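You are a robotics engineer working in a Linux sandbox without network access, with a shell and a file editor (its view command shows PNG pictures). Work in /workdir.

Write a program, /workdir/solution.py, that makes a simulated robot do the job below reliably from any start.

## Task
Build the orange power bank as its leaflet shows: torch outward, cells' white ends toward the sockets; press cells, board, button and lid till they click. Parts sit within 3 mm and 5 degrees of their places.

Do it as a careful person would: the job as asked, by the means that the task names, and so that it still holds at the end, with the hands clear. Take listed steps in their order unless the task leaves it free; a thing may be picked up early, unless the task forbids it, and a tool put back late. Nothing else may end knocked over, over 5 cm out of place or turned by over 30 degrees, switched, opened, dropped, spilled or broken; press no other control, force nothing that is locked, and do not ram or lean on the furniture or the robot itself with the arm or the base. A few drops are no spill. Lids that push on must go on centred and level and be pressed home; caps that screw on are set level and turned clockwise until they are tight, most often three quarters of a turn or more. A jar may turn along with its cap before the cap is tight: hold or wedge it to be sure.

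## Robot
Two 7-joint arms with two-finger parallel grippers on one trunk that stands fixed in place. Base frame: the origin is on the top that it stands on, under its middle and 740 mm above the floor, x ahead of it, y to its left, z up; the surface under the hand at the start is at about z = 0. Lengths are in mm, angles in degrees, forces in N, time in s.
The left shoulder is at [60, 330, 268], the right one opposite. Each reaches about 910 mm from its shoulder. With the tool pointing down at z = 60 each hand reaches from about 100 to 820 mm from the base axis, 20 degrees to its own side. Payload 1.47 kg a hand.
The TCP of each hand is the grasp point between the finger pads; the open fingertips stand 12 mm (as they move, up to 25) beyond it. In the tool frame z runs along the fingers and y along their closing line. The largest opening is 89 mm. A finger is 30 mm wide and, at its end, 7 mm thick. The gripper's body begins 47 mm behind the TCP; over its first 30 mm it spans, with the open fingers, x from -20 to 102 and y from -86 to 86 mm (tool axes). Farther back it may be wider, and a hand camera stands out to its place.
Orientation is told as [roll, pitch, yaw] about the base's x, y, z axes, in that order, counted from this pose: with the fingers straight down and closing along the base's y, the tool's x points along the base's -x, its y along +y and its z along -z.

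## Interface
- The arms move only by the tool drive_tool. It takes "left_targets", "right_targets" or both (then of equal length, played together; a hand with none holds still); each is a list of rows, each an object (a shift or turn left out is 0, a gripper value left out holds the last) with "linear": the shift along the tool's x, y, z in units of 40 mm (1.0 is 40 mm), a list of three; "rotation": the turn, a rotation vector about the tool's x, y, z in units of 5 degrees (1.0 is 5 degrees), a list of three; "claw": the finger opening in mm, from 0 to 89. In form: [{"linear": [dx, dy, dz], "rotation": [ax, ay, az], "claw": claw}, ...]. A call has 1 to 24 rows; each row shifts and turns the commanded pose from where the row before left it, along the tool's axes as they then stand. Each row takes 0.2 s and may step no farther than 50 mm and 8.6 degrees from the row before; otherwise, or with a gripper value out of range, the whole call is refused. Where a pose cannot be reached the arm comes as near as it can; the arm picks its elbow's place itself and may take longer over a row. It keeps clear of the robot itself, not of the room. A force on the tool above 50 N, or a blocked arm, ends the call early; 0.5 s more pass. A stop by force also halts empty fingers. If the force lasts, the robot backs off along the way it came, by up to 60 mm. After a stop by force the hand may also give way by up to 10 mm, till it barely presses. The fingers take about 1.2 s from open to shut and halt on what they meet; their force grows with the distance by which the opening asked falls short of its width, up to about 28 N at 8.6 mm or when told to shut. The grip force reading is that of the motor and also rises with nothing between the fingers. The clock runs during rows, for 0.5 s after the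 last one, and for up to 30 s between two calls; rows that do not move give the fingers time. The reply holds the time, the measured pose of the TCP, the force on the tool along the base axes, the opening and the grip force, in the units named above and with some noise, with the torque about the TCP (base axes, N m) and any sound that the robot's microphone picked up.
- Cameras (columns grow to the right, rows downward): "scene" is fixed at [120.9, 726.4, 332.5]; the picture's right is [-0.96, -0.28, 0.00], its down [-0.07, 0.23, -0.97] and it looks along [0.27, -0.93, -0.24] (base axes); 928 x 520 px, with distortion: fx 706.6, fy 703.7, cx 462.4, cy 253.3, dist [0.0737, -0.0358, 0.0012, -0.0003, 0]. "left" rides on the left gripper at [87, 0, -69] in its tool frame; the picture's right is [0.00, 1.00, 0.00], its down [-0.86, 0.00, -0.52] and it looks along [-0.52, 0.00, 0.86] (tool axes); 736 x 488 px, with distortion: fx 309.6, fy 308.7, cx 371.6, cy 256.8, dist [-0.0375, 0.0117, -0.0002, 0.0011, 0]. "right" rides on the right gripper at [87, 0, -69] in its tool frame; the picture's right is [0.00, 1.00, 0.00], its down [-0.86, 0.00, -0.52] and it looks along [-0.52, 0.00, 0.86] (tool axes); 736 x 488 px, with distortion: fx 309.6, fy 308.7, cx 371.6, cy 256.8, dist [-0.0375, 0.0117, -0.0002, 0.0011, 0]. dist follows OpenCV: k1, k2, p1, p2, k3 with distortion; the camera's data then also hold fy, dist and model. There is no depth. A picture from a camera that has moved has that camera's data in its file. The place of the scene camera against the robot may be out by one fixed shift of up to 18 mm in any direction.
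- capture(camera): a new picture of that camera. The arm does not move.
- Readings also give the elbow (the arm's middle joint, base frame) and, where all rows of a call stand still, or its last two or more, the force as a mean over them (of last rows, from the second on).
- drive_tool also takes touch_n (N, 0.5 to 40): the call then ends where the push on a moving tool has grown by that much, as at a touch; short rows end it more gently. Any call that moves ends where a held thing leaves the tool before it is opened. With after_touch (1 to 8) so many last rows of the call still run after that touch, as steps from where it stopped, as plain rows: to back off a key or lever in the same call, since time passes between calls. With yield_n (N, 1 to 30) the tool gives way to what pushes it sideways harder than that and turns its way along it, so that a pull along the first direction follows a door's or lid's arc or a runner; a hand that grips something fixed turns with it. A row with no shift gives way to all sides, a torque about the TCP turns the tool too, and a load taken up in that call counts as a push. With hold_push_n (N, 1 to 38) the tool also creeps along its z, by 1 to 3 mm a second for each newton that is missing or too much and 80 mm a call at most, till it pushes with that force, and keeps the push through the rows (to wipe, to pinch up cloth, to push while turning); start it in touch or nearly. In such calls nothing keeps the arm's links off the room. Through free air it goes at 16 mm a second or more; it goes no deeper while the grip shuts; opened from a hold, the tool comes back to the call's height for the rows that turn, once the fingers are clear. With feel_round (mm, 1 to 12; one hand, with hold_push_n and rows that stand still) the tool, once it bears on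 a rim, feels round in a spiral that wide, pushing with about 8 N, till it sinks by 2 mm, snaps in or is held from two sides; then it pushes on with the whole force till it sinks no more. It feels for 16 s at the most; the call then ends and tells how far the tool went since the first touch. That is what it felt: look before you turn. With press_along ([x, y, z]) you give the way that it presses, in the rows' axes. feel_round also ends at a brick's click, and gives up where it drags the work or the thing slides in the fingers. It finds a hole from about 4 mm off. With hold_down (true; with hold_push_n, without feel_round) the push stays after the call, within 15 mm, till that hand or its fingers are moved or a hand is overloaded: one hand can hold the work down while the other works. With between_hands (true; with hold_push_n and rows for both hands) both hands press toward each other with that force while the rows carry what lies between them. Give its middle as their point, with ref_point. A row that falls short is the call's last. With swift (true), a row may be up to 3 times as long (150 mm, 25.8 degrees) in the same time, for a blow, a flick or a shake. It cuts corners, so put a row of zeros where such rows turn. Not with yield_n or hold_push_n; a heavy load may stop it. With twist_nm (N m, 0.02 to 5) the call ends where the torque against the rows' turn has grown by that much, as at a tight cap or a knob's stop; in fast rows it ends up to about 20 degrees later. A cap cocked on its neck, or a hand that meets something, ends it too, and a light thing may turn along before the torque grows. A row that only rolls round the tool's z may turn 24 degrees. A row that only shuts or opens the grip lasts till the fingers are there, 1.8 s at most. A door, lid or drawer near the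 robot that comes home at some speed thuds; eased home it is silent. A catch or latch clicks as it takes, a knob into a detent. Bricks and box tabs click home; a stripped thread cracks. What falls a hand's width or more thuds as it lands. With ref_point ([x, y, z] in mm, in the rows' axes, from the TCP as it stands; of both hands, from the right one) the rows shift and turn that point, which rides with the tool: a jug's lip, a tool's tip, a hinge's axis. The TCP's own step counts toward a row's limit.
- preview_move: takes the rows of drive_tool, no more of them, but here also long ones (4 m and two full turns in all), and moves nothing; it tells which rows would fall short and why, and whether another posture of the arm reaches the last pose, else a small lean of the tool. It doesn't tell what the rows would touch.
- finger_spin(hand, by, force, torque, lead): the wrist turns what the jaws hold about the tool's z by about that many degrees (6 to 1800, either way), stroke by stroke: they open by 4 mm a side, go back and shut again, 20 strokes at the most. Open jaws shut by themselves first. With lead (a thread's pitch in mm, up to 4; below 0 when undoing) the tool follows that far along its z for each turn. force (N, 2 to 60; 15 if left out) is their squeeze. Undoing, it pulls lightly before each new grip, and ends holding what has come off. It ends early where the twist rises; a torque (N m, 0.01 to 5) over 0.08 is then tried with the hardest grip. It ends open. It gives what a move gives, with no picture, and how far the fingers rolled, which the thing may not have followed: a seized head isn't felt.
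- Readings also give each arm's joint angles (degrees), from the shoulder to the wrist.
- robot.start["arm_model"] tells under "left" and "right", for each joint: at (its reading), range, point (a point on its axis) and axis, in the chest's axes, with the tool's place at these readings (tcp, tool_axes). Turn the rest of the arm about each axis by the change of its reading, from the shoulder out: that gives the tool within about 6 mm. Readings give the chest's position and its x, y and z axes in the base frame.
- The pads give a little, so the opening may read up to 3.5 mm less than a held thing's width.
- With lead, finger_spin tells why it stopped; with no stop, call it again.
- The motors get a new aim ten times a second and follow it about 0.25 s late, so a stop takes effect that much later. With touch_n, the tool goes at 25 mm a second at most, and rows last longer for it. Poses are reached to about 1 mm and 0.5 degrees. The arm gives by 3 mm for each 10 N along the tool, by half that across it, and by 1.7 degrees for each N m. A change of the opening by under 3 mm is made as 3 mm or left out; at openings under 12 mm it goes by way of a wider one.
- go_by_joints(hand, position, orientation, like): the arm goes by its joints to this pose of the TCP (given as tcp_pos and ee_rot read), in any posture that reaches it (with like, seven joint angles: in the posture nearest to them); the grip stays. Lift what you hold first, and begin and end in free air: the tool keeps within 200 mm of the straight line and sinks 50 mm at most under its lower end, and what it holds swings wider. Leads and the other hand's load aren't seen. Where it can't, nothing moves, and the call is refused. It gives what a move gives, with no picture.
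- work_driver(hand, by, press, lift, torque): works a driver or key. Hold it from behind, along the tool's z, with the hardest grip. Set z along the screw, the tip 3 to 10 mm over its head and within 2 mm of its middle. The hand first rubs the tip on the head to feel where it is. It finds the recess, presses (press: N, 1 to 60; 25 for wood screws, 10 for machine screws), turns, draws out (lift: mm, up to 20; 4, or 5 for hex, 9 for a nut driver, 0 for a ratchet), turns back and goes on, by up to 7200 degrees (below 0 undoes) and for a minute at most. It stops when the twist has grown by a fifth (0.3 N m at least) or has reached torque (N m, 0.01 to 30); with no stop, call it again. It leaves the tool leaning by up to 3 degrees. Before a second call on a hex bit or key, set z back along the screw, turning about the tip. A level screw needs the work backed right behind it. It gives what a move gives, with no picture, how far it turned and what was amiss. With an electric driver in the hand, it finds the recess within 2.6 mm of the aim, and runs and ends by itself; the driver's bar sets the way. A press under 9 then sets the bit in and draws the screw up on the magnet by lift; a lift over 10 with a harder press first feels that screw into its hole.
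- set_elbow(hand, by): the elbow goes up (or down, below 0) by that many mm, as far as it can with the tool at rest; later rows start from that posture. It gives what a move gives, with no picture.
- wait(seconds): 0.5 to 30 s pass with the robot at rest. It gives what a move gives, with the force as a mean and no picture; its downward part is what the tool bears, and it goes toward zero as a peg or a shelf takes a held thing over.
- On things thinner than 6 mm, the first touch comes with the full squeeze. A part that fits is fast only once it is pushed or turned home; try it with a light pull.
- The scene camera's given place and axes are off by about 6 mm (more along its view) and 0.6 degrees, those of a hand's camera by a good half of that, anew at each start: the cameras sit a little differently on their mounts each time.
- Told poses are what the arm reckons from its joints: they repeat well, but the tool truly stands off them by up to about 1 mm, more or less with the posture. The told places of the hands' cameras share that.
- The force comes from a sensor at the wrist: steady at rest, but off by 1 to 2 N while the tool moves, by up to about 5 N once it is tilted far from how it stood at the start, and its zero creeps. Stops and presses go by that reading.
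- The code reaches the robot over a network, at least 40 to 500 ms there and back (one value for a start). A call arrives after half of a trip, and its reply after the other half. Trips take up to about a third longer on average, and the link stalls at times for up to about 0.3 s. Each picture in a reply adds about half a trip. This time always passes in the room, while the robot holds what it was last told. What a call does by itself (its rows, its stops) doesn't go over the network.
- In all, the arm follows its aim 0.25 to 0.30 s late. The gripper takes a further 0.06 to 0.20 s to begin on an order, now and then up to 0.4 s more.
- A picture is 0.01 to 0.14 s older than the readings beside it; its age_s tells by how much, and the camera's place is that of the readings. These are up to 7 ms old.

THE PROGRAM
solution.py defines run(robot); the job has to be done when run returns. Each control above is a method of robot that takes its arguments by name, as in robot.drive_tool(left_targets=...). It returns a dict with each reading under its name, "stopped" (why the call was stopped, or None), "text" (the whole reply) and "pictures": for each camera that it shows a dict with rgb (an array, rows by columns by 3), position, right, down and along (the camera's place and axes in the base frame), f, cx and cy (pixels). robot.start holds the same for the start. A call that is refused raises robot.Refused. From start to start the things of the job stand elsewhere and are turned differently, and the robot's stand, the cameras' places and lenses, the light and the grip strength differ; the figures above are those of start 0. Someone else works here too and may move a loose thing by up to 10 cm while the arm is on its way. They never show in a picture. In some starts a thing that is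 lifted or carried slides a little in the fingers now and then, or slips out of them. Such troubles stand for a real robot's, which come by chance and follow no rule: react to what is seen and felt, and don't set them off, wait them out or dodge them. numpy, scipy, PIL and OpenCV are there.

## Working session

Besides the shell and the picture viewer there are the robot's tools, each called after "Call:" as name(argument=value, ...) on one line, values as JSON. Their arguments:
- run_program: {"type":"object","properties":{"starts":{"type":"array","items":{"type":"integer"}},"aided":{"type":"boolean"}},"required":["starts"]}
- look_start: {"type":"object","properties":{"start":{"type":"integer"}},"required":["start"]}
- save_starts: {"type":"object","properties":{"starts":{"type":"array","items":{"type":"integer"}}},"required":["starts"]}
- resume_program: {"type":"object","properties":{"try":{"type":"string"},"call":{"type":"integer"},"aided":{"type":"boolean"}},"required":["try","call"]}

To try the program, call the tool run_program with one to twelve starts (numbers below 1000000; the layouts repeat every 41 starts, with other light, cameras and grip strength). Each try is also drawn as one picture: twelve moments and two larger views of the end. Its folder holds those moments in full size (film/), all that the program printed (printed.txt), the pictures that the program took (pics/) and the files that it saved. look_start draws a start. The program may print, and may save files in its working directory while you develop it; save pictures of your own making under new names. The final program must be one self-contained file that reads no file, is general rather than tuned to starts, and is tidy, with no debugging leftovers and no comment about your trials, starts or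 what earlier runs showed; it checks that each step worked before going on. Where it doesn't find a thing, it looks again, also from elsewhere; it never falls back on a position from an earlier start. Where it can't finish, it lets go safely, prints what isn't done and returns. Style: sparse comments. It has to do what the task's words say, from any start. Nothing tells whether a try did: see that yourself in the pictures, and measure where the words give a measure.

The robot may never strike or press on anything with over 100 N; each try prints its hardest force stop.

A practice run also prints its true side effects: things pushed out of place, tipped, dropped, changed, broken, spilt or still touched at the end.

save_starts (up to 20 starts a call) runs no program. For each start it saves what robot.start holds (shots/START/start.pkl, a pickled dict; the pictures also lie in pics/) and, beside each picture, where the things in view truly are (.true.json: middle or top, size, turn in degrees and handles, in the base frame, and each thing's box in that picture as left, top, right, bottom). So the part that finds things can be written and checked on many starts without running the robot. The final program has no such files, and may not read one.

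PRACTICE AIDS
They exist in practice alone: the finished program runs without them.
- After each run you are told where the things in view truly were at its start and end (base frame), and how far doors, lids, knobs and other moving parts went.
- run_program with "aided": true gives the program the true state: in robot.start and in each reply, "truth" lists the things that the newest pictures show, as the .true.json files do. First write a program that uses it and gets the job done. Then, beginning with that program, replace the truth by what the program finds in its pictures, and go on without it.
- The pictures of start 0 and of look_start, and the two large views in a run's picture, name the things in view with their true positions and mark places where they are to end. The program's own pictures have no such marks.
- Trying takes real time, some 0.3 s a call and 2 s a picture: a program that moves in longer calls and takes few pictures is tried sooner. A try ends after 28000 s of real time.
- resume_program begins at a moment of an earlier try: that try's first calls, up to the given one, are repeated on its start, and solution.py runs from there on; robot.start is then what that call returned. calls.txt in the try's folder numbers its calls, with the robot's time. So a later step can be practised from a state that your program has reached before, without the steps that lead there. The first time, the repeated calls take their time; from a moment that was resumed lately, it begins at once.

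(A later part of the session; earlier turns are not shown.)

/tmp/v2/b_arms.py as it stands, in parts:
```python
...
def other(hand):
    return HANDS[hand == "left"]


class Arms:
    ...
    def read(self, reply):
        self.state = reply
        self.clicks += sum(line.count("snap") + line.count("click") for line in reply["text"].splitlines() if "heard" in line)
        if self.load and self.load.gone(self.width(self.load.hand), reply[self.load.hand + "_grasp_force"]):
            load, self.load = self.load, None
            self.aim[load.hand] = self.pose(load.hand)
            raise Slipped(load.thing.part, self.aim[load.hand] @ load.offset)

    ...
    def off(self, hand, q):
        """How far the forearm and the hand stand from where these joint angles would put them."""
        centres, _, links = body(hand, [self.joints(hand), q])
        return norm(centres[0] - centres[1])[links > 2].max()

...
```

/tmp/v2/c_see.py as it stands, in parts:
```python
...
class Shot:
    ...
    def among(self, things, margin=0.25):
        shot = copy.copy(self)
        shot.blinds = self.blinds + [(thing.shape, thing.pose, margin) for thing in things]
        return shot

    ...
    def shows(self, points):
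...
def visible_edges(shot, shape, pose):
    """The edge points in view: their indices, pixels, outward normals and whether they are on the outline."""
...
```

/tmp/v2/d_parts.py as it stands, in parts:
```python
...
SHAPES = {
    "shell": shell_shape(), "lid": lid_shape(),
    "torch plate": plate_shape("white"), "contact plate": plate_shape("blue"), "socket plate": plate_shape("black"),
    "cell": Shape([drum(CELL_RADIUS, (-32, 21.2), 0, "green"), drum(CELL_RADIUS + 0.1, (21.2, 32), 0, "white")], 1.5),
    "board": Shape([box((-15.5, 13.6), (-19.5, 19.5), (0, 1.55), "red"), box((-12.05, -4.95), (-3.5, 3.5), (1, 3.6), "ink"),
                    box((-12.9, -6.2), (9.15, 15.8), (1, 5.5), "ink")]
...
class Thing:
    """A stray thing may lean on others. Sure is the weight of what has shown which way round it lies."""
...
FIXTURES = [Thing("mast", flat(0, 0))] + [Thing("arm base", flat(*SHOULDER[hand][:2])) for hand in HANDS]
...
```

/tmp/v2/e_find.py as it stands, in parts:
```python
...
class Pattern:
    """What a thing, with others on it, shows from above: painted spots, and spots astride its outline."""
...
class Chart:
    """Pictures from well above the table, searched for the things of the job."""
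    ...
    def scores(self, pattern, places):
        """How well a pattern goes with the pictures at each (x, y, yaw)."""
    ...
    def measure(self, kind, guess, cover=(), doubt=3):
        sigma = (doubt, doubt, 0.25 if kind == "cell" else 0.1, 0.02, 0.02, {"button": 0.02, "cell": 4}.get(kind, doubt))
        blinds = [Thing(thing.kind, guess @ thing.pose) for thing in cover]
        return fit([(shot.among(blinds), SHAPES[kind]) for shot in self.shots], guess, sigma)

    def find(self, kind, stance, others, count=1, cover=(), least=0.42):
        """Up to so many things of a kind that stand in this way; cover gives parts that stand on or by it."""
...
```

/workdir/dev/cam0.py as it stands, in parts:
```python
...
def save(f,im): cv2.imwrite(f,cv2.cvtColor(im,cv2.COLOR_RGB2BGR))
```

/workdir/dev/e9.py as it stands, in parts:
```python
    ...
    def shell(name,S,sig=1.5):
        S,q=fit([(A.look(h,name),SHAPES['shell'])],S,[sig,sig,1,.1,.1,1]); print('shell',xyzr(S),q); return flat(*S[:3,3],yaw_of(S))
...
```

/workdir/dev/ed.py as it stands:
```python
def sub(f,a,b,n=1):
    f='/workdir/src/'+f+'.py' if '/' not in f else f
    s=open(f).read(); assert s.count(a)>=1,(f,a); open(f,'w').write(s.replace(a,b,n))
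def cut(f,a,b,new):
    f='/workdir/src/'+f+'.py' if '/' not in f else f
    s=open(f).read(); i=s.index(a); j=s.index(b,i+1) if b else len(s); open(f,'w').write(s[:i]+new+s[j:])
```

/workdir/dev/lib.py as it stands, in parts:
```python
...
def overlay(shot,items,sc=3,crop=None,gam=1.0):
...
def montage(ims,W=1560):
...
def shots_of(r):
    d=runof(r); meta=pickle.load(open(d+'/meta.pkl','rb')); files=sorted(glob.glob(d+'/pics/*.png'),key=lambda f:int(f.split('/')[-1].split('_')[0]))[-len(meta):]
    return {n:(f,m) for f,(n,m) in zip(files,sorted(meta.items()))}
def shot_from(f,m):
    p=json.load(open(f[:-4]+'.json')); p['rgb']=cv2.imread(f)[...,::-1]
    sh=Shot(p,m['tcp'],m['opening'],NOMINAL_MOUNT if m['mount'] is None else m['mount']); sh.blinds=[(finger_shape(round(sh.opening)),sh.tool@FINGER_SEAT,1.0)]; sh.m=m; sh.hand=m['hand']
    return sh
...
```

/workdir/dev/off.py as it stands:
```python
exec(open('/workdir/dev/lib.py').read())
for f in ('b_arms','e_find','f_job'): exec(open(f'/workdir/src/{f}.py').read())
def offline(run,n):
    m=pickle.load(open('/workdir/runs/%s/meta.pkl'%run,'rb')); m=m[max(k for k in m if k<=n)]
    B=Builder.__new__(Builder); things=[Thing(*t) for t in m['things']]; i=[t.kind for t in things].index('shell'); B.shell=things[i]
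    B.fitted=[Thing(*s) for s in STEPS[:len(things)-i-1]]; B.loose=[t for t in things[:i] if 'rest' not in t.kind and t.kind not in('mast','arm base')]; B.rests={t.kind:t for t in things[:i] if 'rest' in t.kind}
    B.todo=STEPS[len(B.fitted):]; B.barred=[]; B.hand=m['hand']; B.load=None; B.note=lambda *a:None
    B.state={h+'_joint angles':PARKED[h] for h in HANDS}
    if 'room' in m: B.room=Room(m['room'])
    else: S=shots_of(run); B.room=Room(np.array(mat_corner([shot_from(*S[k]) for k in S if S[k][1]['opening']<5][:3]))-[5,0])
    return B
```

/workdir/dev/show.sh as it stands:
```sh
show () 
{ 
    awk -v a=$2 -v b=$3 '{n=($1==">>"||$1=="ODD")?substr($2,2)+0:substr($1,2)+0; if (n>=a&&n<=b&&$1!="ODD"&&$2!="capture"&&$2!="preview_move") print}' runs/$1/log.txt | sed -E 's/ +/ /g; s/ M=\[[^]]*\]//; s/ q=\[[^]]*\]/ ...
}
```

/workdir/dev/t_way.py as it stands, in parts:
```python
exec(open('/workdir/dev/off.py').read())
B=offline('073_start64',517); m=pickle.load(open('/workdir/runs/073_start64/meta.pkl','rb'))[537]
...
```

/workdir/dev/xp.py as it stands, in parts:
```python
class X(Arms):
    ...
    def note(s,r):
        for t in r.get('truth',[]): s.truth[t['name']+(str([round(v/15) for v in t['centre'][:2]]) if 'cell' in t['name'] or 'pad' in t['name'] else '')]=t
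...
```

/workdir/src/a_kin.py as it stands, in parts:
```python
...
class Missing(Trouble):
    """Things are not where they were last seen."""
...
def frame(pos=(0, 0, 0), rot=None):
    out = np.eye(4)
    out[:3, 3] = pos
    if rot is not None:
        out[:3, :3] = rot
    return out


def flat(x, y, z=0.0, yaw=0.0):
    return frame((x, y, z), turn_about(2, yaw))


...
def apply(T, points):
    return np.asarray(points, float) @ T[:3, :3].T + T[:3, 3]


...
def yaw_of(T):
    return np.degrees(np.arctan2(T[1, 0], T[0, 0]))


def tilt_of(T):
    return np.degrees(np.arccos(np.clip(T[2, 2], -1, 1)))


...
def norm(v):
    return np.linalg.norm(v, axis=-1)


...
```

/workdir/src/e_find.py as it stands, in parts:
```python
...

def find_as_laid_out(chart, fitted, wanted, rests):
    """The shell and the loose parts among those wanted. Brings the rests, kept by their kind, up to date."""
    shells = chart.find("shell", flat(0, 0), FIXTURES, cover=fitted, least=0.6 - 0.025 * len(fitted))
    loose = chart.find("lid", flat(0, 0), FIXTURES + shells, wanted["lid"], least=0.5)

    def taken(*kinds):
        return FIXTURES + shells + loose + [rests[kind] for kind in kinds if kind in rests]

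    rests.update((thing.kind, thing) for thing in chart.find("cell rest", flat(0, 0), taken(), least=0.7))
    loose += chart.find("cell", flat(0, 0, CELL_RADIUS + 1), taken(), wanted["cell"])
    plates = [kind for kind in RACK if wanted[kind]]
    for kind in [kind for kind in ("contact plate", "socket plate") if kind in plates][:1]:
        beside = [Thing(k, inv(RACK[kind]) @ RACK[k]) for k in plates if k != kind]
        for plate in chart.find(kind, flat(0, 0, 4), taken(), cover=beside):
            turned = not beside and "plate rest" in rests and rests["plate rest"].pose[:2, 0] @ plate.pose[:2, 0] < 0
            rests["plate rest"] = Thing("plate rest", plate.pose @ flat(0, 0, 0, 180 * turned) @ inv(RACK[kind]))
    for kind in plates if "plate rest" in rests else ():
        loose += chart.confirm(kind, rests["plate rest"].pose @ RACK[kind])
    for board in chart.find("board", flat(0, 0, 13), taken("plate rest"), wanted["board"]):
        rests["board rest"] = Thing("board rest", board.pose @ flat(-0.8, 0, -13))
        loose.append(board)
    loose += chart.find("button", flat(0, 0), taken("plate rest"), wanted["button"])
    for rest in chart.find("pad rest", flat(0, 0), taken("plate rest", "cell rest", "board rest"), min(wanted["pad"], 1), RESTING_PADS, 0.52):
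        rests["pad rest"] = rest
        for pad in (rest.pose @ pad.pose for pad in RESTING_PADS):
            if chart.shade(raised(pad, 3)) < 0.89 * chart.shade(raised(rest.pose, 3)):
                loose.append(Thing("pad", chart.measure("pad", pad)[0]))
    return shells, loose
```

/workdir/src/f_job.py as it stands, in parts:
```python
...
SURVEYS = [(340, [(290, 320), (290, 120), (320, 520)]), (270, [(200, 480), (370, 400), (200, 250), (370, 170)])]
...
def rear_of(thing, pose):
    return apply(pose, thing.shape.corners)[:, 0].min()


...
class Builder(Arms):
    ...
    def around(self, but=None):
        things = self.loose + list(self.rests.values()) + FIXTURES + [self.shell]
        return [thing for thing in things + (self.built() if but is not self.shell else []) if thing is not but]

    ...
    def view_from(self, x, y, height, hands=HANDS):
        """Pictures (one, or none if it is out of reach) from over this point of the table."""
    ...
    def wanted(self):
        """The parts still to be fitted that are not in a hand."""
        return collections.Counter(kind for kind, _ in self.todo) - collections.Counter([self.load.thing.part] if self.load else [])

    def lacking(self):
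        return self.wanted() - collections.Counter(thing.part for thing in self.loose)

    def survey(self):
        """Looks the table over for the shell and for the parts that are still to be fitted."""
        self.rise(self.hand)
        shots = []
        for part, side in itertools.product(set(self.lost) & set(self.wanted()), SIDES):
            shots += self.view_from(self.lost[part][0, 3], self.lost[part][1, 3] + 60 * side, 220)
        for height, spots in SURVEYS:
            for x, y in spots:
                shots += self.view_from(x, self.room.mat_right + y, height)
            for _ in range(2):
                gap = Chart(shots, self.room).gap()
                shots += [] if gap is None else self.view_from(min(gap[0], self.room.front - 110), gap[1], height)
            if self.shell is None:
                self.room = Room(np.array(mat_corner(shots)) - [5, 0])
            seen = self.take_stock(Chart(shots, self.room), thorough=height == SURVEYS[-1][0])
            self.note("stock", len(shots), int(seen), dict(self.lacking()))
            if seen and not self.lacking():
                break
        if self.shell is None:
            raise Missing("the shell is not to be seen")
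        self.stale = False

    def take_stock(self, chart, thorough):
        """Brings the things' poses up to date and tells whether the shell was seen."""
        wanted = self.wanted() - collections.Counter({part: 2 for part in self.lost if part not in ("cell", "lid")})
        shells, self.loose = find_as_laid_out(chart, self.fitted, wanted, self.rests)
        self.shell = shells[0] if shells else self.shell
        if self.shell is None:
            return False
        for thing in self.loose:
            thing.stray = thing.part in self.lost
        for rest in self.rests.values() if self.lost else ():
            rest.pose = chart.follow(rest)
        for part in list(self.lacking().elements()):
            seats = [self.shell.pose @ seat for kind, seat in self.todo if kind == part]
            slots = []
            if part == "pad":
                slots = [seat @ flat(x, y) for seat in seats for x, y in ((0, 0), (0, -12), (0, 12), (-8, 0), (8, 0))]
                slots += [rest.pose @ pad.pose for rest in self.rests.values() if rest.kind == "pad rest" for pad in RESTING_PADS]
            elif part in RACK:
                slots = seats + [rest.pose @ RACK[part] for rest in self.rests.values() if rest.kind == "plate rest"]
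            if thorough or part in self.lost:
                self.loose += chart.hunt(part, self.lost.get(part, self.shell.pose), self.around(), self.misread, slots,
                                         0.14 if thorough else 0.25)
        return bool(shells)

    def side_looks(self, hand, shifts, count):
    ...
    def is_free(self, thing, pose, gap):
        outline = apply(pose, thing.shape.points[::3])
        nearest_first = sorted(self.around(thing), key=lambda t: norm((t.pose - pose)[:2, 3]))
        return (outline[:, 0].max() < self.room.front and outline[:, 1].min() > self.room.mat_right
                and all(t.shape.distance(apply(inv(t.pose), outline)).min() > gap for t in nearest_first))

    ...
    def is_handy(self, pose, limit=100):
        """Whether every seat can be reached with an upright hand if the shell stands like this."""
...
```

View /tmp/a.png

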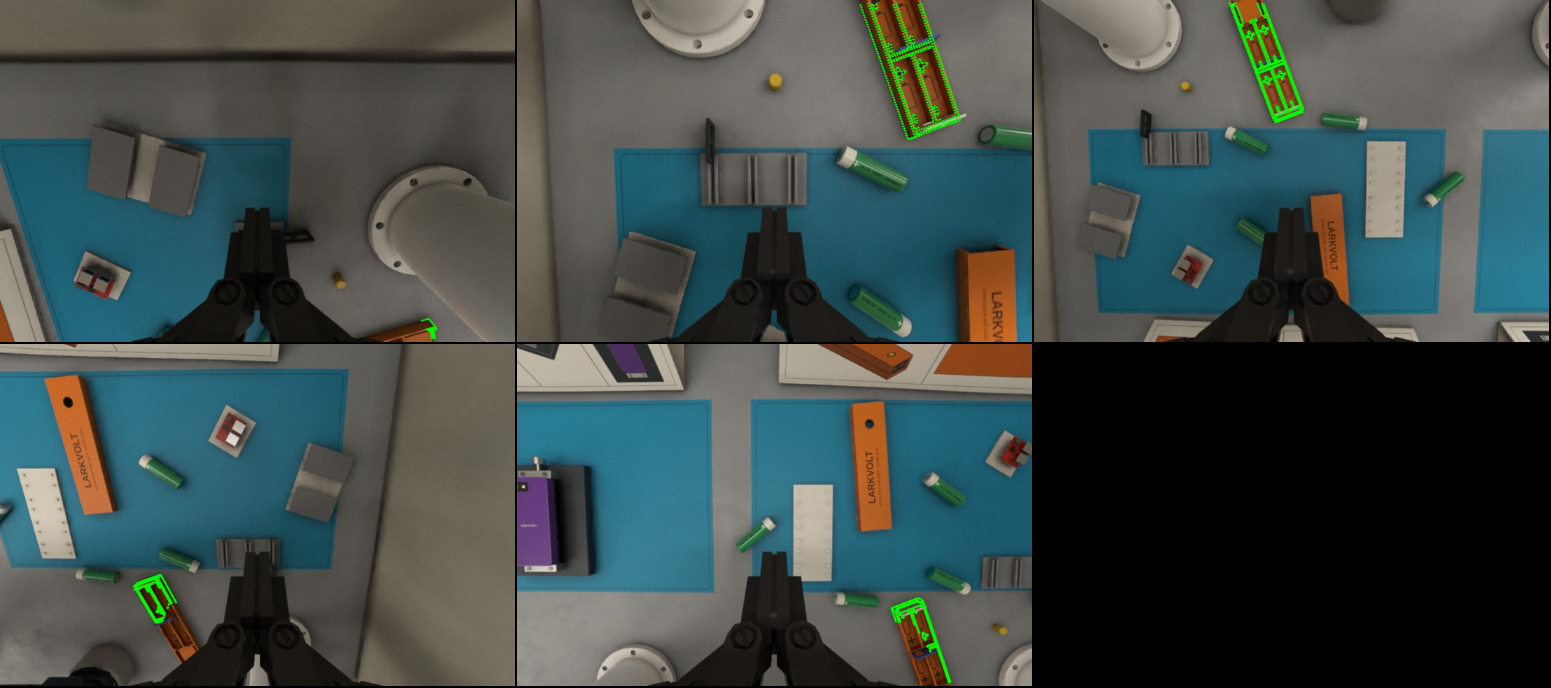

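```bash
cd /workdir; cat > dev/t_re.py <<'E'
exec(open('/workdir/dev/off.py').read())
run='073_start179'; S=shots_of(run); B=offline(run,161)
Chart.note=lambda s,*a:print(a[:4],a[4][:2,3],yaw_of(a[4]))
for n in (161,187,212,278):
    ks=[k for k in S if k<=n][-5:]
    C=Chart([shot_from(*S[k]).among(FIXTURES,2.0) for k in ks],B.room)
    C.find('shell',flat(0,0),FIXTURES,cover=B.fitted,least=.55)
    P=Pattern([Thing('shell',np.eye(4))]+B.fitted)
    pose,share=C.measure('shell',B.shell.pose,B.fitted)
    print('last',pose[:2,3],share,C.scores(P,np.array([[*pose[:2,3],yaw_of(pose)]])))
    for dx in (-60,-30,-15,15,30,60):
        p,s=C.measure('shell',B.shell.pose@flat(dx,0),B.fitted); print(dx,round(s,2),C.scores(P,np.array([[*p[:2,3],yaw_of(p)]])),end='; ')
    print()
E
python3 dev/t_re.py
```

```text
('find', 'shell', np.float64(0.7530143055313104), np.float64(0.7042475833146035)) [  93.08 -141.69] 20.967290319558284
('find', 'shell', np.float64(0.604940449557472), np.float64(0.4313959168198591)) [405.15 -40.52] 4.868777442321211
last [ 104.7  -137.41] 0.9293368102544431 [0.53]
-60 0.43 [0.11]; -30 0.49 [0.09]; -15 0.7 [0.36]; 15 0.73 [0.26]; 30 0.59 [0.25]; 60 0.62 [0.25]; 
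('find', 'shell', np.float64(0.7601602489309643), np.float64(0.663263203737266)) [  44.91 -159.86] -159.15725914041332
('find', 'shell', np.float64(0.5420087760589594), np.float64(0.44956888957337615)) [404.95 -40.61] 4.801379539415824
last [ 104.47 -137.42] 0.9356682607838985 [0.57]
-60 0.43 [0.14]; -30 0.52 [0.17]; -15 0.64 [0.4]; 15 0.76 [0.36]; 30 0.66 [0.33]; 60 0.65 [0.29]; 
('find', 'shell', np.float64(0.6648588302676869), np.float64(0.7490158796685329)) [  38.98 -162.23] -159.020458909139
('find', 'shell', np.float64(0.5565493323833858), np.float64(0.4565736084949656)) [405.24 -40.41] -175.20297755364558
last [ 104.57 -137.32] 0.963380702944357 [0.57]
-60 0.44 [0.11]; -30 0.56 [0.22]; -15 0.67 [0.27]; 15 0.77 [0.29]; 30 0.65 [0.26]; 60 0.67 [0.32]; 
('find', 'shell', np.float64(0.6631441808859201), np.float64(0.7339838244110355)) [  49.59 -155.69] -160.03064396197084
('find', 'shell', np.float64(0.5577994658291778), np.float64(0.454093119011829)) [405.02 -40.61] -175.1330026274451
last [ 107.46 -134.84] 0.9111673891324704 [0.58]
-60 0.44 [0.13]; -30 0.56 [0.26]; -15 0.62 [0.26]; 15 0.71 [0.26]; 30 0.65 [0.22]; 60 0.65 [0.3]; 
```

```bash
cd /workdir; cat > dev/t_sh.py <<'E'
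exec(open('/workdir/dev/off.py').read())
B=offline('073_start179',34); s=B
print(B.shell.pose[:2,3],yaw_of(B.shell.pose),rear_of(B.shell,B.shell.pose),B.is_handy(B.shell.pose),[(t.kind,t.pose[:2,3].round()) for t in B.around()])
options=[]
for dx, dy, turn in itertools.product(range(-140, 261, 20), range(-200, 201, 20), range(-90, 91, 15)):
    pose = frame((dx, dy, 0)) @ s.shell.pose @ flat(0, 0, 0, turn)
    rear = rear_of(s.shell, pose)
    if (dx or dy or turn) and rear > -20: options.append((np.hypot(dx, dy) + 1.5 * abs(turn) + 2.5 * max(0, 130 - rear), pose))
options.sort(key=lambda o:o[0])
for gap in (28,20,13):
    n=0
    for c,pose in options:
        if s.is_free(s.shell,pose,gap):
            h=s.is_handy(pose,45); print(gap,round(c),pose[:2,3].round(),round(yaw_of(pose)),round(rear_of(s.shell,pose)),h); n+=1
            if n>7: break
E
time python3 dev/t_sh.py
```

```text
[ 124.69 -137.69] -99.39993260453572 86.44912254277102 False [('lid', array([405., -40.])), ('cell', array([ 373., -154.])), ('cell', array([ 232., -166.])), ('cell', array([202., -22.])), ('cell', array([304., 133.])), ('torch plate', array([ 241., -241.])), ('contact plate', array([ 241., -279.])), ('socket plate', array([ 241., -317.])), ('board', array([ 429., -259.])), ('button', array([ 149., -258.])), ('pad', array([ 325., -377.])), ('pad', array([ 384., -396.])), ('cell rest', array([305.,  45.])), ('plate rest', array([ 241., -279.])), ('board rest', array([ 429., -258.])), ('pad rest', array([ 354., -387.])), ('mast', array([0., 0.])), ('arm base', array([ 60., 330.])), ('arm base', array([  60., -330.])), ('shell', array([ 125., -138.]))]
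28 129 [ 125. -118.] -99 86 False
28 136 [ 125. -118.] -84 92 False
28 149 [125. -98.] -99 86 False
28 156 [125. -98.] -84 92 False
28 169 [125. -78.] -99 86 False
28 176 [125. -78.] -84 92 False
28 179 [ 105. -138.] -99 66 False
28 187 [ 105. -118.] -99 66 False
20 95 [ 145. -118.] -84 112 True
20 111 [145. -98.] -84 112 False
20 116 [ 125. -138.] -84 92 False
20 129 [ 125. -118.] -99 86 False
20 130 [145. -78.] -84 112 False
20 136 [ 125. -118.] -84 92 False
20 149 [125. -98.] -99 86 False
20 156 [125. -98.] -84 92 False
13 86 [ 145. -138.] -84 112 True
13 95 [ 145. -118.] -84 112 True
13 111 [145. -98.] -84 112 False
13 116 [ 125. -138.] -84 92 False
13 129 [ 125. -118.] -99 86 False
13 130 [145. -78.] -84 112 False
13 136 [ 125. -118.] -84 92 False
13 141 [145. -58.] -99 106 False
real	0m3.:00s
user	0m3.623s
sys	0m0.687s
```

```bash
cd /workdir; python3 - <<'E'
exec(open('/workdir/dev/ed.py').read())
sub('f_job','''                options.append((np.hypot(dx, dy) + 1.5 * abs(turn) + 2.5 * max(0, 130 - rear), pose))
        for gap, (_, pose) in itertools.product((28, 13 if needed else 20), sorted(options, key=lambda option: option[0])):
''','''                cost = np.hypot(dx, dy) + 1.5 * abs(turn) + 2.5 * max(0, 130 - rear)
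                options += [(cost + price, gap, pose) for gap, price in ((28, 0), (20, 60), (13, 220))[:2 + needed]]
        for _, gap, pose in sorted(options, key=lambda option: option[0]):
''')
sub('e_find','''def find_as_laid_out(chart, fitted, wanted, rests):
    """The shell and the loose parts among those wanted. Brings the rests, kept by their kind, up to date."""
    shells = chart.find("shell", flat(0, 0), FIXTURES, cover=fitted, least=0.6 - 0.025 * len(fitted))
''','''def find_shell(chart, last, fitted):
    """The shell, or nothing. A fit at the place where it was last seen counts as a find like any other."""
    found = chart.find("shell", flat(0, 0), FIXTURES, cover=fitted, least=0.6 - 0.025 * len(fitted))
    fits = [chart.measure("shell", thing.pose, fitted) for thing in found + ([last] if last else [])]
    pose, share = max(fits, key=lambda f: f[1], default=(None, 0))
    return [Thing("shell", pose)] if found or share > 0.75 else []


def find_as_laid_out(chart, shells, wanted, rests):
    """The loose parts among those wanted. Brings the rests, kept by their kind, up to date."""
''')
sub('e_find','''    return shells, loose''','''    return loose''')
sub('f_job','''        shells, self.loose = find_as_laid_out(chart, self.fitted, wanted, self.rests)
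        self.shell = shells[0] if shells else self.shell
''','''        shells = find_shell(chart, self.shell, self.fitted)
        self.shell = shells[0] if shells else self.shell
        self.loose = find_as_laid_out(chart, [self.shell] if self.shell else [], wanted, self.rests)
''')
E
grep -n "find_as_laid_out" -r dev/*.py src | cut -c1-160
```

```text
dev/final_071.py:1301:def find_as_laid_out(chart, fitted, wanted, rests):
dev/final_071.py:1478:        shells, self.loose = find_as_laid_out(chart, self.fitted, wanted, self.rests)
dev/sv1.py:13:    sh,loose=find_as_laid_out(C,[],collections.Counter(k for k,_ in STEPS),rests)
src/e_find.py:280:def find_as_laid_out(chart, shells, wanted, rests):
src/f_job.py:158:        self.loose = find_as_laid_out(chart, [self.shell] if self.shell else [], wanted, self.rests)
```

```bash
cd /workdir; python3 - <<'E'
exec(open('/workdir/dev/ed.py').read())
sub('f_job','''            seen = self.take_stock(Chart(shots, self.room), thorough=height == SURVEYS[-1][0])
            self.note("stock", len(shots), int(seen), dict(self.lacking()))
            if seen and not self.lacking():
                break
        if self.shell is None:
            raise Missing("the shell is not to be seen")
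        self.stale = False

    def take_stock(self, chart, thorough):
        """Brings the things' poses up to date and tells whether the shell was seen."""
        wanted = self.wanted() - collections.Counter({part: 2 for part in self.lost if part not in ("cell", "lid")})
        shells = find_shell(chart, self.shell, self.fitted)
        self.shell = shells[0] if shells else self.shell
        self.loose = find_as_laid_out(chart, [self.shell] if self.shell else [], wanted, self.rests)
        if self.shell is None:
            return False
        for thing''','''            shell = find_shell(Chart(shots, self.room), self.shell, self.fitted)
            if shell and not np.any([shot.shows(apply(shell.pose, shell.shape.corners[:8])) for shot in shots], 0).all():
                shots += self.view_from(*shell.pose[:2, 3], height)
                shell = find_shell(Chart(shots, self.room), self.shell, self.fitted)
            self.shell = shell or self.shell
            if self.shell:
                self.take_stock(Chart(shots, self.room), thorough=height == SURVEYS[-1][0])
            self.note("stock", len(shots), int(bool(shell)), dict(self.lacking()))
            if shell and not self.lacking():
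                break
        if self.shell is None:
            raise Missing("the shell is not to be seen")
        self.stale = False

    def take_stock(self, chart, thorough):
        """Brings the poses of the loose parts and of the rests up to date."""
        wanted = self.wanted() - collections.Counter({part: 2 for part in self.lost if part not in ("cell", "lid")})
        self.loose = find_as_laid_out(chart, self.shell, wanted, self.rests)
        for thing''')
sub('f_job','''                                         0.14 if thorough else 0.25)
        return bool(shells)
''','''                                         0.14 if thorough else 0.25)
''')
sub('e_find','''    """The shell, or nothing. A fit at the place where it was last seen counts as a find like any other."""''','''    """The shell, or None. A fit at the place where it was last seen counts as a find like any other."""''')
sub('e_find','''    return [Thing("shell", pose)] if found or share > 0.75 else []''','''    return Thing("shell", pose) if found or share > 0.75 else None''')
sub('e_find','''def find_as_laid_out(chart, shells, wanted, rests):''','''def find_as_laid_out(chart, shell, wanted, rests):''')
sub('e_find','''FIXTURES + shells, wanted["lid"], least=0.5)''','''FIXTURES + [shell], wanted["lid"], least=0.5)''')
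sub('e_find','''        return FIXTURES + shells + loose + [rests''','''        return FIXTURES + [shell] + loose + [rests''')
E
grep -n "shells" src/*.py; grep -E '^(>>|ODD)' runs/073_start183/log.txt | grep -v -E "would fall short|TRUE|paint|lens" | cut -c1-150 | awk '/STEP 9/{f=1} f' | head -120
```

```text
>> #785 ==== STEP 9 pad real 1866s
>> #785 plan pad left cost 70 price 18 [ 411.8  -331.05] lift 0.0
>> #794 sight pad [-0.11  1.36 -0.71 -0.    0.    0.07] 0.79 | true-fit [-0.1  0.8  0.7] 1 tilt 0
>> #797 shut pad [ 0.31  0.08 -0.32 -0.07 -0.    0.16] (34.8, 16.0, array([ 1.4, -0.6,  0.7])) 
>> #799 again the fingers did not close on the pad
>> #819 stock 5 1 {}
>> #819 plan pad right cost 208 price 60 [ 474.71 -325.9 ] lift 0.0
>> #830 calibrated right 0.98 [-1.99 -3.17  1.94 -0.07  0.16  0.09]
>> #846 sight pad [0. 0. 0. 0. 0. 0.] 0.0 | true-fit [0.3 0.9 0. ] 0 tilt 0
>> #846 again the pad is not where it was
>> #864 stock 5 1 {}
>> #864 plan pad right cost 197 price 60 [ 412.84 -330.35] lift 0.0
>> #877 sight pad [0. 0. 0. 0. 0. 0.] 0.0 | true-fit [ 0.2 -0.6  0.1] 180 tilt 0
>> #877 again the pad is not where it was
>> #897 stock 6 1 {}
>> #897 plan pad right cost 194 price 60 [ 473.79 -325.38] lift 0.0
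>> #911 sight pad [0. 0. 0. 0. 0. 0.] 0.0 | true-fit [ 1.2  0.4 -0.6] 180 tilt 0
>> #911 again the pad is not where it was
>> #930 stock 5 1 {}
>> #930 plan pad right cost 196 price 60 [ 412.93 -330.27] lift 0.0
>> #943 sight pad [0. 0. 0. 0. 0. 0.] 0.0 | true-fit [ 0.1 -0.7  0.2] 180 tilt 0
>> #943 again the pad is not where it was
>> #963 stock 6 1 {}
>> #963 plan pad right cost 195 price 60 [ 473.91 -325.33] lift 0.0
>> #977 sight pad [0. 0. 0. 0. 0. 0.] 0.0 | true-fit [ 1.1  0.3 -0.3] -180 tilt 0
>> #977 again the pad is not where it was
>> #996 stock 5 1 {}
>> #996 plan pad right cost 196 price 60 [ 412.8  -330.43] lift 0.0
>> #1009 sight pad [0. 0. 0. 0. 0. 0.] 0.0 | true-fit [ 0.2 -0.6  0.2] 179 tilt 0
>> #1009 again the pad is not where it was
>> #1029 stock 6 1 {}
>> #1029 plan relay right cost 107 price 0 [ 473.95 -325.38] lift 2.5
>> #1043 sight pad [ 0.42 -0.43 -1.22 -0.51  0.54 -0.3 ] 0.96 | true-fit [ 0.7 -0.1  0.9] -180 tilt 0
>> #1046 shut pad [-0.05  0.14 -0.01 -0.03  0.02  0.21] (36.5, 5.0, array([-0.2,  0.3,  1.1])) 
ODD #1049 go_by_joints right ['stopped (right hand): the held thing left the tool; the commanded pose is now the measured one']
>> #1049 again the pad slipped out of the fingers
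>> #1070 stock 6 1 {}
>> #1070 plan pad left cost 121 price 60 [ 254.71 -116.44] lift 0.0
>> #1088 sight pad [ 0.5   0.37 -0.17  0.42  0.83 -0.12] 0.93 | true-fit [-0.2  0.   0.3] 1 tilt 0
>> #1091 table pad [ 0.06 -0.27  2.86  0.02  0.17 -0.19] [ 2.2 -0.1  0.3] 
>> #1093 shut pad [-0.65  0.11  1.56  0.22  0.17 -0.09] (36.5, 6.3, array([ 1.5, -1. ,  2.3])) 
>> #1100 load pad [-0.6  -0.   -0.76  0.    0.8  -0.  ] 0.58 | true-fit [ 0.1  1.2 -1.1] -0 tilt 0
>> #1100 load pad [ 4.55  0.05 -6.69 -0.01 -3.56 -0.05] 0.83 | true-fit [ 0.6 -4.   4.9] -0 tilt 0
>> #1100 shell  [ 0.19 -0.73 -0.19  0.01  0.09 -0.19] 0.9 | true-fit [0.6 0.3 0.1] -0 tilt 0
>> #1103 shell  [ 0.27 -0.04  0.34  0.01  0.1  -0.  ] 0.9 | true-fit [ 0.5  0.  -0.2] -0 tilt 0
>> #1105 down pad [ 0.39 -0.6  -1.27 -0.1  -0.    0.01] -0.0 
>> #1111 shell  [-0.06  0.02 -0.17  0.01  0.13  0.05] 0.92 | true-fit [ 0.6  0.1 -0. ] -0 tilt 0
>> #1111 check pad [ 0.15 -0.28 -0.52 -0.06 -0.7  -0.14] 0.92 | true-fit [ 0.4 -0.2  0.5] -0 tilt 0
>> #1111 ==== STEP 10 pad real 2862s
>> #1111 plan relay left cost 140 price 74 [ 247.92 -293.11] lift 0.0
>> #1124 sight pad [-1.33 -0.21 -2.44 -4.67 -8.03  0.43] 0.41 | true-fit [-75.9 131.9  18.2] 16 tilt 0
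>> #1124 again the pad is not where it was
>> #1142 stock 5 1 {}
>> #1142 plan pad none
>> #1142 plan relay left cost 129 price 70 [ 264.97 -274.5 ] lift 0.0
>> #1155 sight pad [-0.15 -0.29 -1.33 -0.83 -1.18 -0.47] 0.75 | true-fit [-93.2 111.7  21.1] 16 tilt 0
>> #1158 table pad [ 0.19  0.43 -0.18 -0.08  0.06  0.15] [2.2 0.3 1. ] 
>> #1160 shut pad [ 0.47  0.67 -2.78 -0.18  0.05  0.05] (59.2, 1.0, array([ 2.2, -0.7,  2.1])) 
>> #1162 again the fingers did not close on the pad
>> #1181 stock 5 1 {}
>> #1181 plan relay left cost 125 price 47 [ 260.02 -290.24] lift 4.0
>> #1195 sight pad [-3.   -0.2  -0.58  3.38 -0.81 -1.43] 0.4 | true-fit [-88.4 124.6   8.3] -158 tilt 0
>> #1195 again the pad is not where it was
>> #1214 stock 5 1 {}
>> #1214 plan relay left cost 179 price 80 [ 244.67 -309.55] lift 0.0
>> #1227 sight pad [-0.25  1.4   0.09  2.16 -0.52 -0.41] 0.05 | true-fit [-72.6 148.   18.1] -74 tilt 0
>> #1227 again the pad is not where it was
>> #1244 stock 5 1 {}
>> #1244 plan relay left cost 97 price 18 [ 257.06 -312.41] lift 3.5
>> #1257 sight pad [ 5.13  0.34 -2.04 -0.65  6.55 -3.91] 0.4 | true-fit [156.7 -14.2   7.7] 21 tilt 0
>> #1257 again the pad is not where it was
>> #1275 stock 5 1 {}
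>> #1275 plan relay left cost 123 price 47 [ 255.68 -312.54] lift 4.0
>> #1288 sight pad [ 0.22 -1.3  -4.1  11.25  9.73 -3.83] 0.35 | true-fit [155.7 -19.3   9.8] -163 tilt 0
>> #1288 again the pad is not where it was
>> #1305 stock 5 1 {}
>> #1305 plan relay left cost 70 price 0 [ 259.49 -291.72] lift 2.5
>> #1319 sight pad [-0.76  2.46  0.87 -9.72 -5.58  0.65] 0.38 | true-fit [-85.1 128.6   9.5] 19 tilt 0
>> #1319 again the pad is not where it was
>> #1337 stock 5 1 {}
>> #1337 plan pad left cost 91 price 18 [ 412.74 -331.26] lift 0.0
>> #1351 sight pad [ 0.16 -0.29 -0.15 -0.18 -0.34  0.19] 0.79 | true-fit [-0.   0.1  0.3] 180 tilt 0
>> #1354 shut pad [-0.01  0.22 -0.79  0.13  0.09 -0.01] (36.0, 5.8, array([1.2, 0. , 2.6])) 
>> #1358 SLIDE pad [-0.47 -0.19  2.11  0.  ] w 36.0
>> #1362 load pad [-1.32 -0.   -1.12 -0.   -2.44  0.  ] 0.53 | true-fit [-0.  -1.1 -3.8] 180 tilt 4
>> #1362 load pad [-0.51 -0.01 -2.65 -0.01 -3.99  0.  ] 0.55 | true-fit [-0.1 -0.3 -2.2] 180 tilt 4
>> #1362 shell  [-0.08 -0.37  0.29  0.01  0.05  0.06] 0.9 | true-fit [ 0.8  0.1 -0.3] -0 tilt 0
>> #1365 shell  [ 0.01 -0.02  0.09  0.02 -0.01 -0.  ] 0.9 | true-fit [ 0.7  0.1 -0.4] -0 tilt 0
>> #1367 down pad [ 0.64 -0.3  -1.69  0.09 -0.1   0.03] -0.0 
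>> #1373 shell  [-0.01  0.16 -0.17  0.01  0.06  0.01] 0.93 | true-fit [ 0.9  0.1 -0.2] -0 tilt 0
>> #1373 check pad [ 0.44  0.41 -0.4   0.09 -0.28 -0.18] 0.97 | true-fit [0.8 0.3 0.3] -0 tilt 0
>> #1373 ==== STEP 11 lid real 3456s
>> #1373 plan lid left cost 96 price 0 [ 471.69 -131.56] lift 0.0
>> #1382 sight lid [-1.26 -0.02 -0.55  0.    0.   -0.01] 0.98 | true-fit [0.2 0.3 0.7] -0 tilt 0
>> #1382 way lid 2.06 [np.float64(-0.35)]
>> #1385 shut lid [ 0.1   0.   -0.52 -0.2  -0.01 -0.21] (46.4, 23.0, array([1.4, 0. , 1.1])) 
>> #1388 SLIDE lid [ 0.04 -0.49  3.5   0.  ] w 46.4
>> #1400 load lid [ 0.26  0.   -4.69 -0.   -0.1  -0.01] 0.99 | true-fit [ 0.  -0.1  0.3] 1 tilt 0
>> #1400 slid lid
>> #1400 shell  [-0.19 -0.09  0.23  0.04  0.16 -0.09] 0.91 | true-fit [ 0.8  0.3 -0.4] -0 tilt 0
>> #1400 pads pad [-0.06 -0.33 -0.31  0.3  -0.08 -0.09] 0.83 | true-fit [ 0.6  0.2 -0.1] -0 tilt 0
>> #1400 pads pad [ 0.32  0.41 -0.37 -0.13  0.12  0.  ] 0.7 | true-fit [ 0.6  0.6 -0. ] -0 tilt 0
>> #1405 TILT torch plate 7 x+1.2 step 11 shell tilt 0
>> #1406 TILT torch plate 0 x-0.8 step 11 shell tilt 0
>> #1406 down lid [-2.72  0.13 -1.93  0.2  -0.   -0.14] -1 
>> #1412 check lid [ 0.8   0.17  0.52  0.06 -0.13  0.05] 1.0 | true-fit [ 0.1 -0.1  1.7] -0 tilt 0
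>> #1417 touch lid [ 0.36  0.41 -1.61  0.2   0.1  -0.14] [1.2 0.  1.4] 
>> #1422 pressed lid [ 0.7  -0.07  0.39  0.3   0.3  -0.05] (array([-1.5,  5. , 21.4]), True) 
>> #1429 shell  [ 0.86  0.11 -0.57 -0.   -0.02 -0.01] 0.99 | true-fit [ 0.1 -0.1  0.1] -0 tilt 0
>> #1432 shut shell [ 0.34  0.03  0.35  0.    0.   -0.15] (46.4, 22.1, array([1.2, 0.5, 1.1])) 
>> #1433 TILT torch plate 4 x+0.3 step 12 shell tilt 4
>> #1434 TILT torch plate 0 x+0.2 step 12 shell tilt 0
>> #1435 TILT socket plate 4 x+0.8 step 12 shell tilt 4
>> #1436 TILT socket plate 0 x-0.2 step 12 shell tilt 0
```

```bash
cd /workdir; cat > dev/t_pad.py <<'E'
exec(open('/workdir/dev/off.py').read())
run='073_start183'; S=shots_of(run); ims=[]
for n in (846,877):
    B=offline(run,n); w,k,a,b=S[n][1]['fits'][0]; print(w,k,a[:3,3],tilt_of(a),[(t.kind,t.pose[:3,3].round(1)) for t in B.loose+list(B.rests.values())])
    for k in [k for k in S if k<=n][-3:]:
        sh=shot_from(*S[k]); print(k,len(visible_edges(sh,SHAPES['pad'],a)[0]))
        for t in B.around():
            if norm(t.pose[:3,3]-a[:3,3])>1:
                m=len(visible_edges(sh.among([t]),SHAPES['pad'],a)[0])
                if m<len(visible_edges(sh,SHAPES['pad'],a)[0]): print('  hidden by',t.kind,m)
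        ims.append(cv2.resize(overlay(sh,[(SHAPES['pad'],a)],1,(0,0,736,488)),None,fx=.7,fy=.7))
save('/tmp/a.png',montage(ims))
E
python3 dev/t_pad.py
```

```text
sight pad [ 474.71 -325.9    12.96] 0.6871801664464057 [('lid', array([ 471.9, -130.9,   -0.1])), ('pad', array([ 474.7, -325.9,   13. ])), ('pad', array([ 474.7, -325.9,   13. ])), ('cell rest', array([184.2,  58.5,  -0.2])), ('plate rest', array([ 254.7, -292.2,   -0.2])), ('board rest', array([ 351.6, -146.5,   -0.1])), ('pad rest', array([ 443.6, -328.4,   -0. ]))]
839 164
843 164
846 168
sight pad [ 412.84 -330.35   12.89] 0.5720221692269427 [('lid', array([ 471.2, -130.8,   -0.2])), ('pad', array([ 412.8, -330.4,   12.9])), ('pad', array([ 412.8, -330.4,   12.9])), ('cell rest', array([183.3,  57.6,  -0.1])), ('plate rest', array([ 254.6, -292.7,   -0.2])), ('board rest', array([ 351.5, -146.5,   -0.1])), ('pad rest', array([ 443.8, -328. ,    0. ]))]
870 211
874 211
877 168
```

View /tmp/a.png

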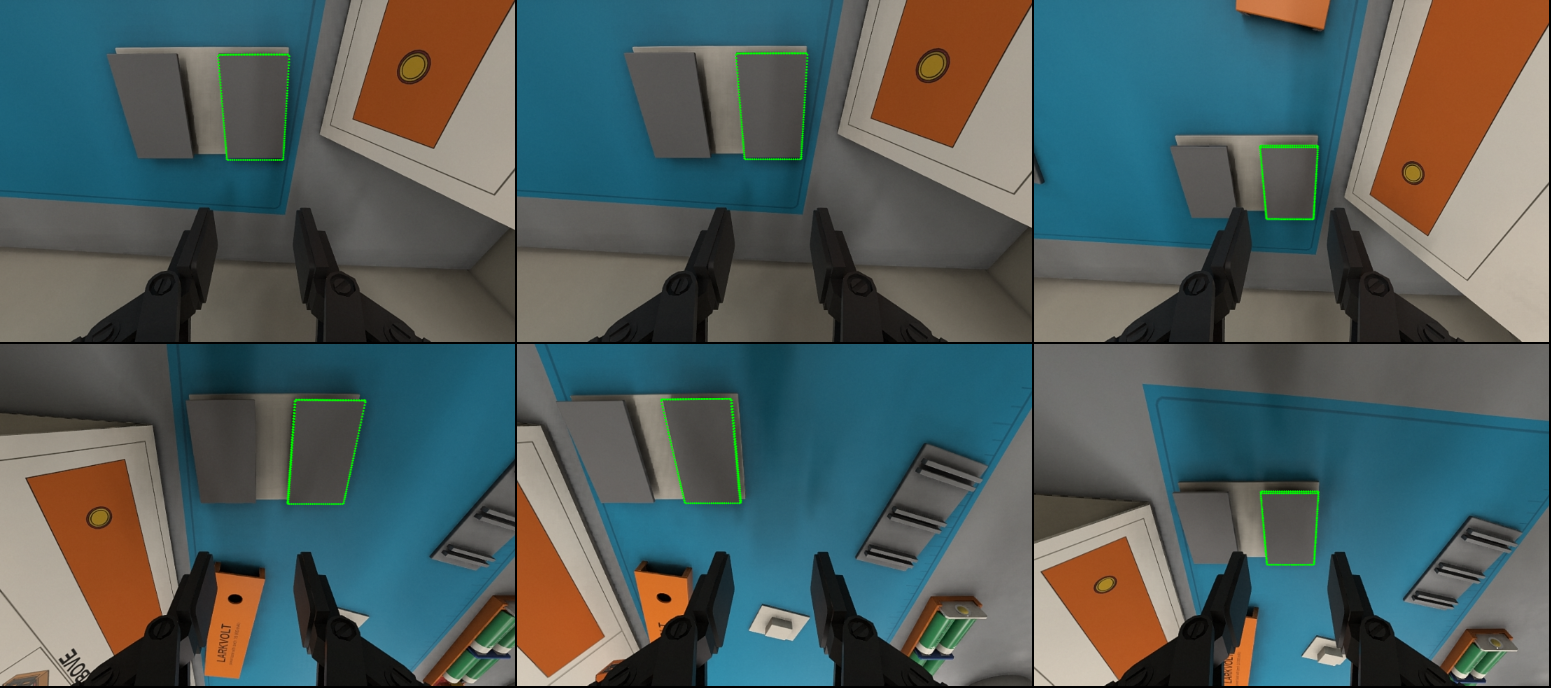

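```bash
cd /workdir; . dev/show.sh; W=200 show 073_start183 788 799 | grep -v TRUE; grep -h "shut pad" runs/*/log.txt | sed -E 's/.*\] \(([0-9.]+), ([0-9.]+),.*/\1 \2/' | sort -n | uniq -c | awk '{printf "%s/%s x%s, ", $2,$3,$1}'
```

```text
#789 go_by_joints left {} t=1231.0 p=[369.3, -354.0, 77.5] r=[0.1, -12.0, -85.7] F=[1.3, -0.8, -0.2] w=50.8 g=0.0 dq=0.3
#790 wait None {'seconds': 0.5}
#792 go_by_joints left {} t=1233.9 p=[410.6, -325.8, 75.9] r=[0.1, -12.0, -85.7] F=[1.3, -0.7, -0.1] w=50.8 g=0.1 dq=0.3
#793 wait None {'seconds': 0.5}
>> #794 sight pad [-0.11 1.36 -0.71 -0. 0. 0.07] 0.79 | true-fit [-0.1 0.8 0.7] 1 tilt 0
#795 drive_tool left {} t=1237.1 p=[413.0, -325.5, 56.7] r=[0.1, -12.0, -85.7] F=[1.6, -0.4, -0.3] w=50.8 g=0.2
#796 drive_tool left {'touch_n': 5} t=1239.5 p=[412.8, -325.5, 34.5] r=[0.1, -12.0, -85.7] F=[1.5, -0.7, 0.0] w=50.8 g=0.1
#797 drive_tool left {} t=1241.9 p=[412.8, -325.5, 35.0] r=[0.1, -12.0, -85.7] F=[1.4, -0.6, 0.7] w=34.8 g=16.0
>> #797 shut pad [ 0.31 0.08 -0.32 -0.07 -0. 0.16] (34.8, 16.0, array([ 1.4, -0.6, 0.7])) 
#798 drive_tool left {} t=1243.5 p=[412.7, -325.6, 35.1] r=[0.1, -12.1, -85.7] F=[1.6, -0.6, 0.1] w=51.3 g=0.1
#799 drive_tool left {} t=1244.8 p=[412.8, -326.0, 76.8] r=[0.2, -12.1, -85.7] F=[1.4, -0.7, -0.1] w=51.3 g=0.0
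>> #799 again the fingers did not close on the pad
>>/#140 x1, >>/#149 x1, >>/#151 x1, >>/#151 x1, >>/#156 x1, >>/#162 x1, >>/#192 x1, >>/#427 x1, >>/#430 x1, >>/#430 x1, >>/#436 x1, >>/#446 x1, >>/#449 x1, >>/#463 x1, >>/#463 x1, >>/#464 x1, >>/#471 x1, >>/#472 x1, >>/#478 x1, >>/#480 x1, >>/#483 x1, >>/#484 x1, >>/#485 x1, >>/#486 x1, >>/#487 x1, >>/#488 x1, >>/#505 x1, >>/#506 x1, >>/#513 x1, >>/#516 x1, >>/#520 x1, >>/#527 x1, >>/#530 x1, >>/#530 x1, >>/#551 x1, >>/#86 x1, 32.4/0.5 x1, 34.0/0.0 x2, 34.0/0.7 x1, 34.4/0.4 x1, 34.8/0.1 x2, 34.8/0.6 x1, 34.8/16.0 x1, 35.1/1.7 x1, 35.5/0.0 x1, 35.5/11.7 x1, 35.5/3.1 x1, 35.5/4.2 x1, 35.6/5.0 x1, 35.6/5.6 x1, 35.6/5.7 x1, 35.6/6.0 x2, 35.6/6.3 x1, 35.7/4.6 x1, 35.7/5.9 x1, 35.8/4.7 x3, 35.9/3.8 x2, 35.9/3.9 x2, 35.9/4.0 x1, 35.9/4.1 x2, 35.9/4.2 x2, 35.9/4.3 x1, 35.9/4.4 x1, 35.9/4.5 x2, 35.9/4.6 x2, 35.9/4.7 x1, 35.9/4.8 x1, 35.9/5.0 x1, 35.9/5.3 x1, 35.9/6.2 x1, 36.0/3.5 x1, 36.0/3.6 x1, 36.0/3.7 x1, 36.0/3.9 x1, 36.0/4.0 x4, 36.0/4.1 x2, 36.0/4.2 x2, 36.0/4.3 x1, 36.0/4.4 x2, 36.0/4.5 x1, 36.0/4.6 x3, 36.0/4.7 x1, 36.0/4.9 x1, 36.0/5.0 x3, 36.0/5.1 x1, 36.0/5.3 x4, 36.0/5.4 x4, 36.0/5.5 x1, 36.0/5.6 x1, 36.0/5.8 x2, 36.0/6.1 x1, 36.1/5.0 x1, 36.1/5.1 x1, 36.1/5.2 x1, 36.1/5.4 x1, 36.1/5.7 x1, 36.3/3.1 x1, 36.3/3.4 x1, 36.3/3.5 x1, 36.3/3.6 x1, 36.3/3.8 x2, 36.3/3.9 x2, 36.3/4.0 x2, 36.3/4.3 x1, 36.3/4.4 x2, 36.3/4.5 x1, 36.3/4.6 x1, 36.3/4.8 x1, 36.3/5.0 x1, 36.3/5.3 x2, 36.3/5.4 x1, 36.3/5.8 x1, 36.4/3.1 x1, 36.4/3.3 x2, 36.4/3.5 x4, 36.4/3.6 x4, 36.4/3.8 x2, 36.4/4.0 x3, 36.4/4.1 x4, 36.4/4.2 x1, 36.4/4.3 x4, 36.4/4.4 x2, 36.4/4.5 x2, 36.4/4.6 x2, 36.4/4.7 x2, 36.4/4.8 x2, 36.4/4.9 x5, 36.4/5.1 x3, 36.4/5.2 x4, 36.4/5.3 x1, 36.4/5.4 x2, 36.4/5.5 x1, 36.4/5.7 x1, 36.5/3.3 x1, 36.5/3.4 x2, 36.5/3.7 x1, 36.5/3.8 x3, 36.5/3.9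 x4, 36.5/4.1 x1, 36.5/4.3 x1, 36.5/4.6 x1, 36.5/4.7 x1, 36.5/5.0 x1, 36.5/5.3 x1, 36.5/5.5 x1, 36.5/6.3 x1, 36.6/3.5 x1, 36.6/3.8 x1, 36.6/3.9 x1, 36.6/4.4 x1, 36.7/4.7 x2, 36.7/4.8 x1, 36.8/3.5 x1, 36.8/3.6 x1, 36.8/3.9 x1, 36.8/4.2 x1, 36.8/4.4 x1, 36.8/4.6 x1, 36.9/4.0 x2, 37.0/4.0 x1, 38.1/1.4 x1, 38.1/4.1 x1, 38.1/7.4 x1, 58.1/14.6 x1, 59.2/1.0 x1, 60.4/4.8 x1, 60.5/3.8 x1, 60.5/4.4 x1, 60.7/3.6 x1, 61.0/4.9 x1, 61.2/3.2 x1, 
```

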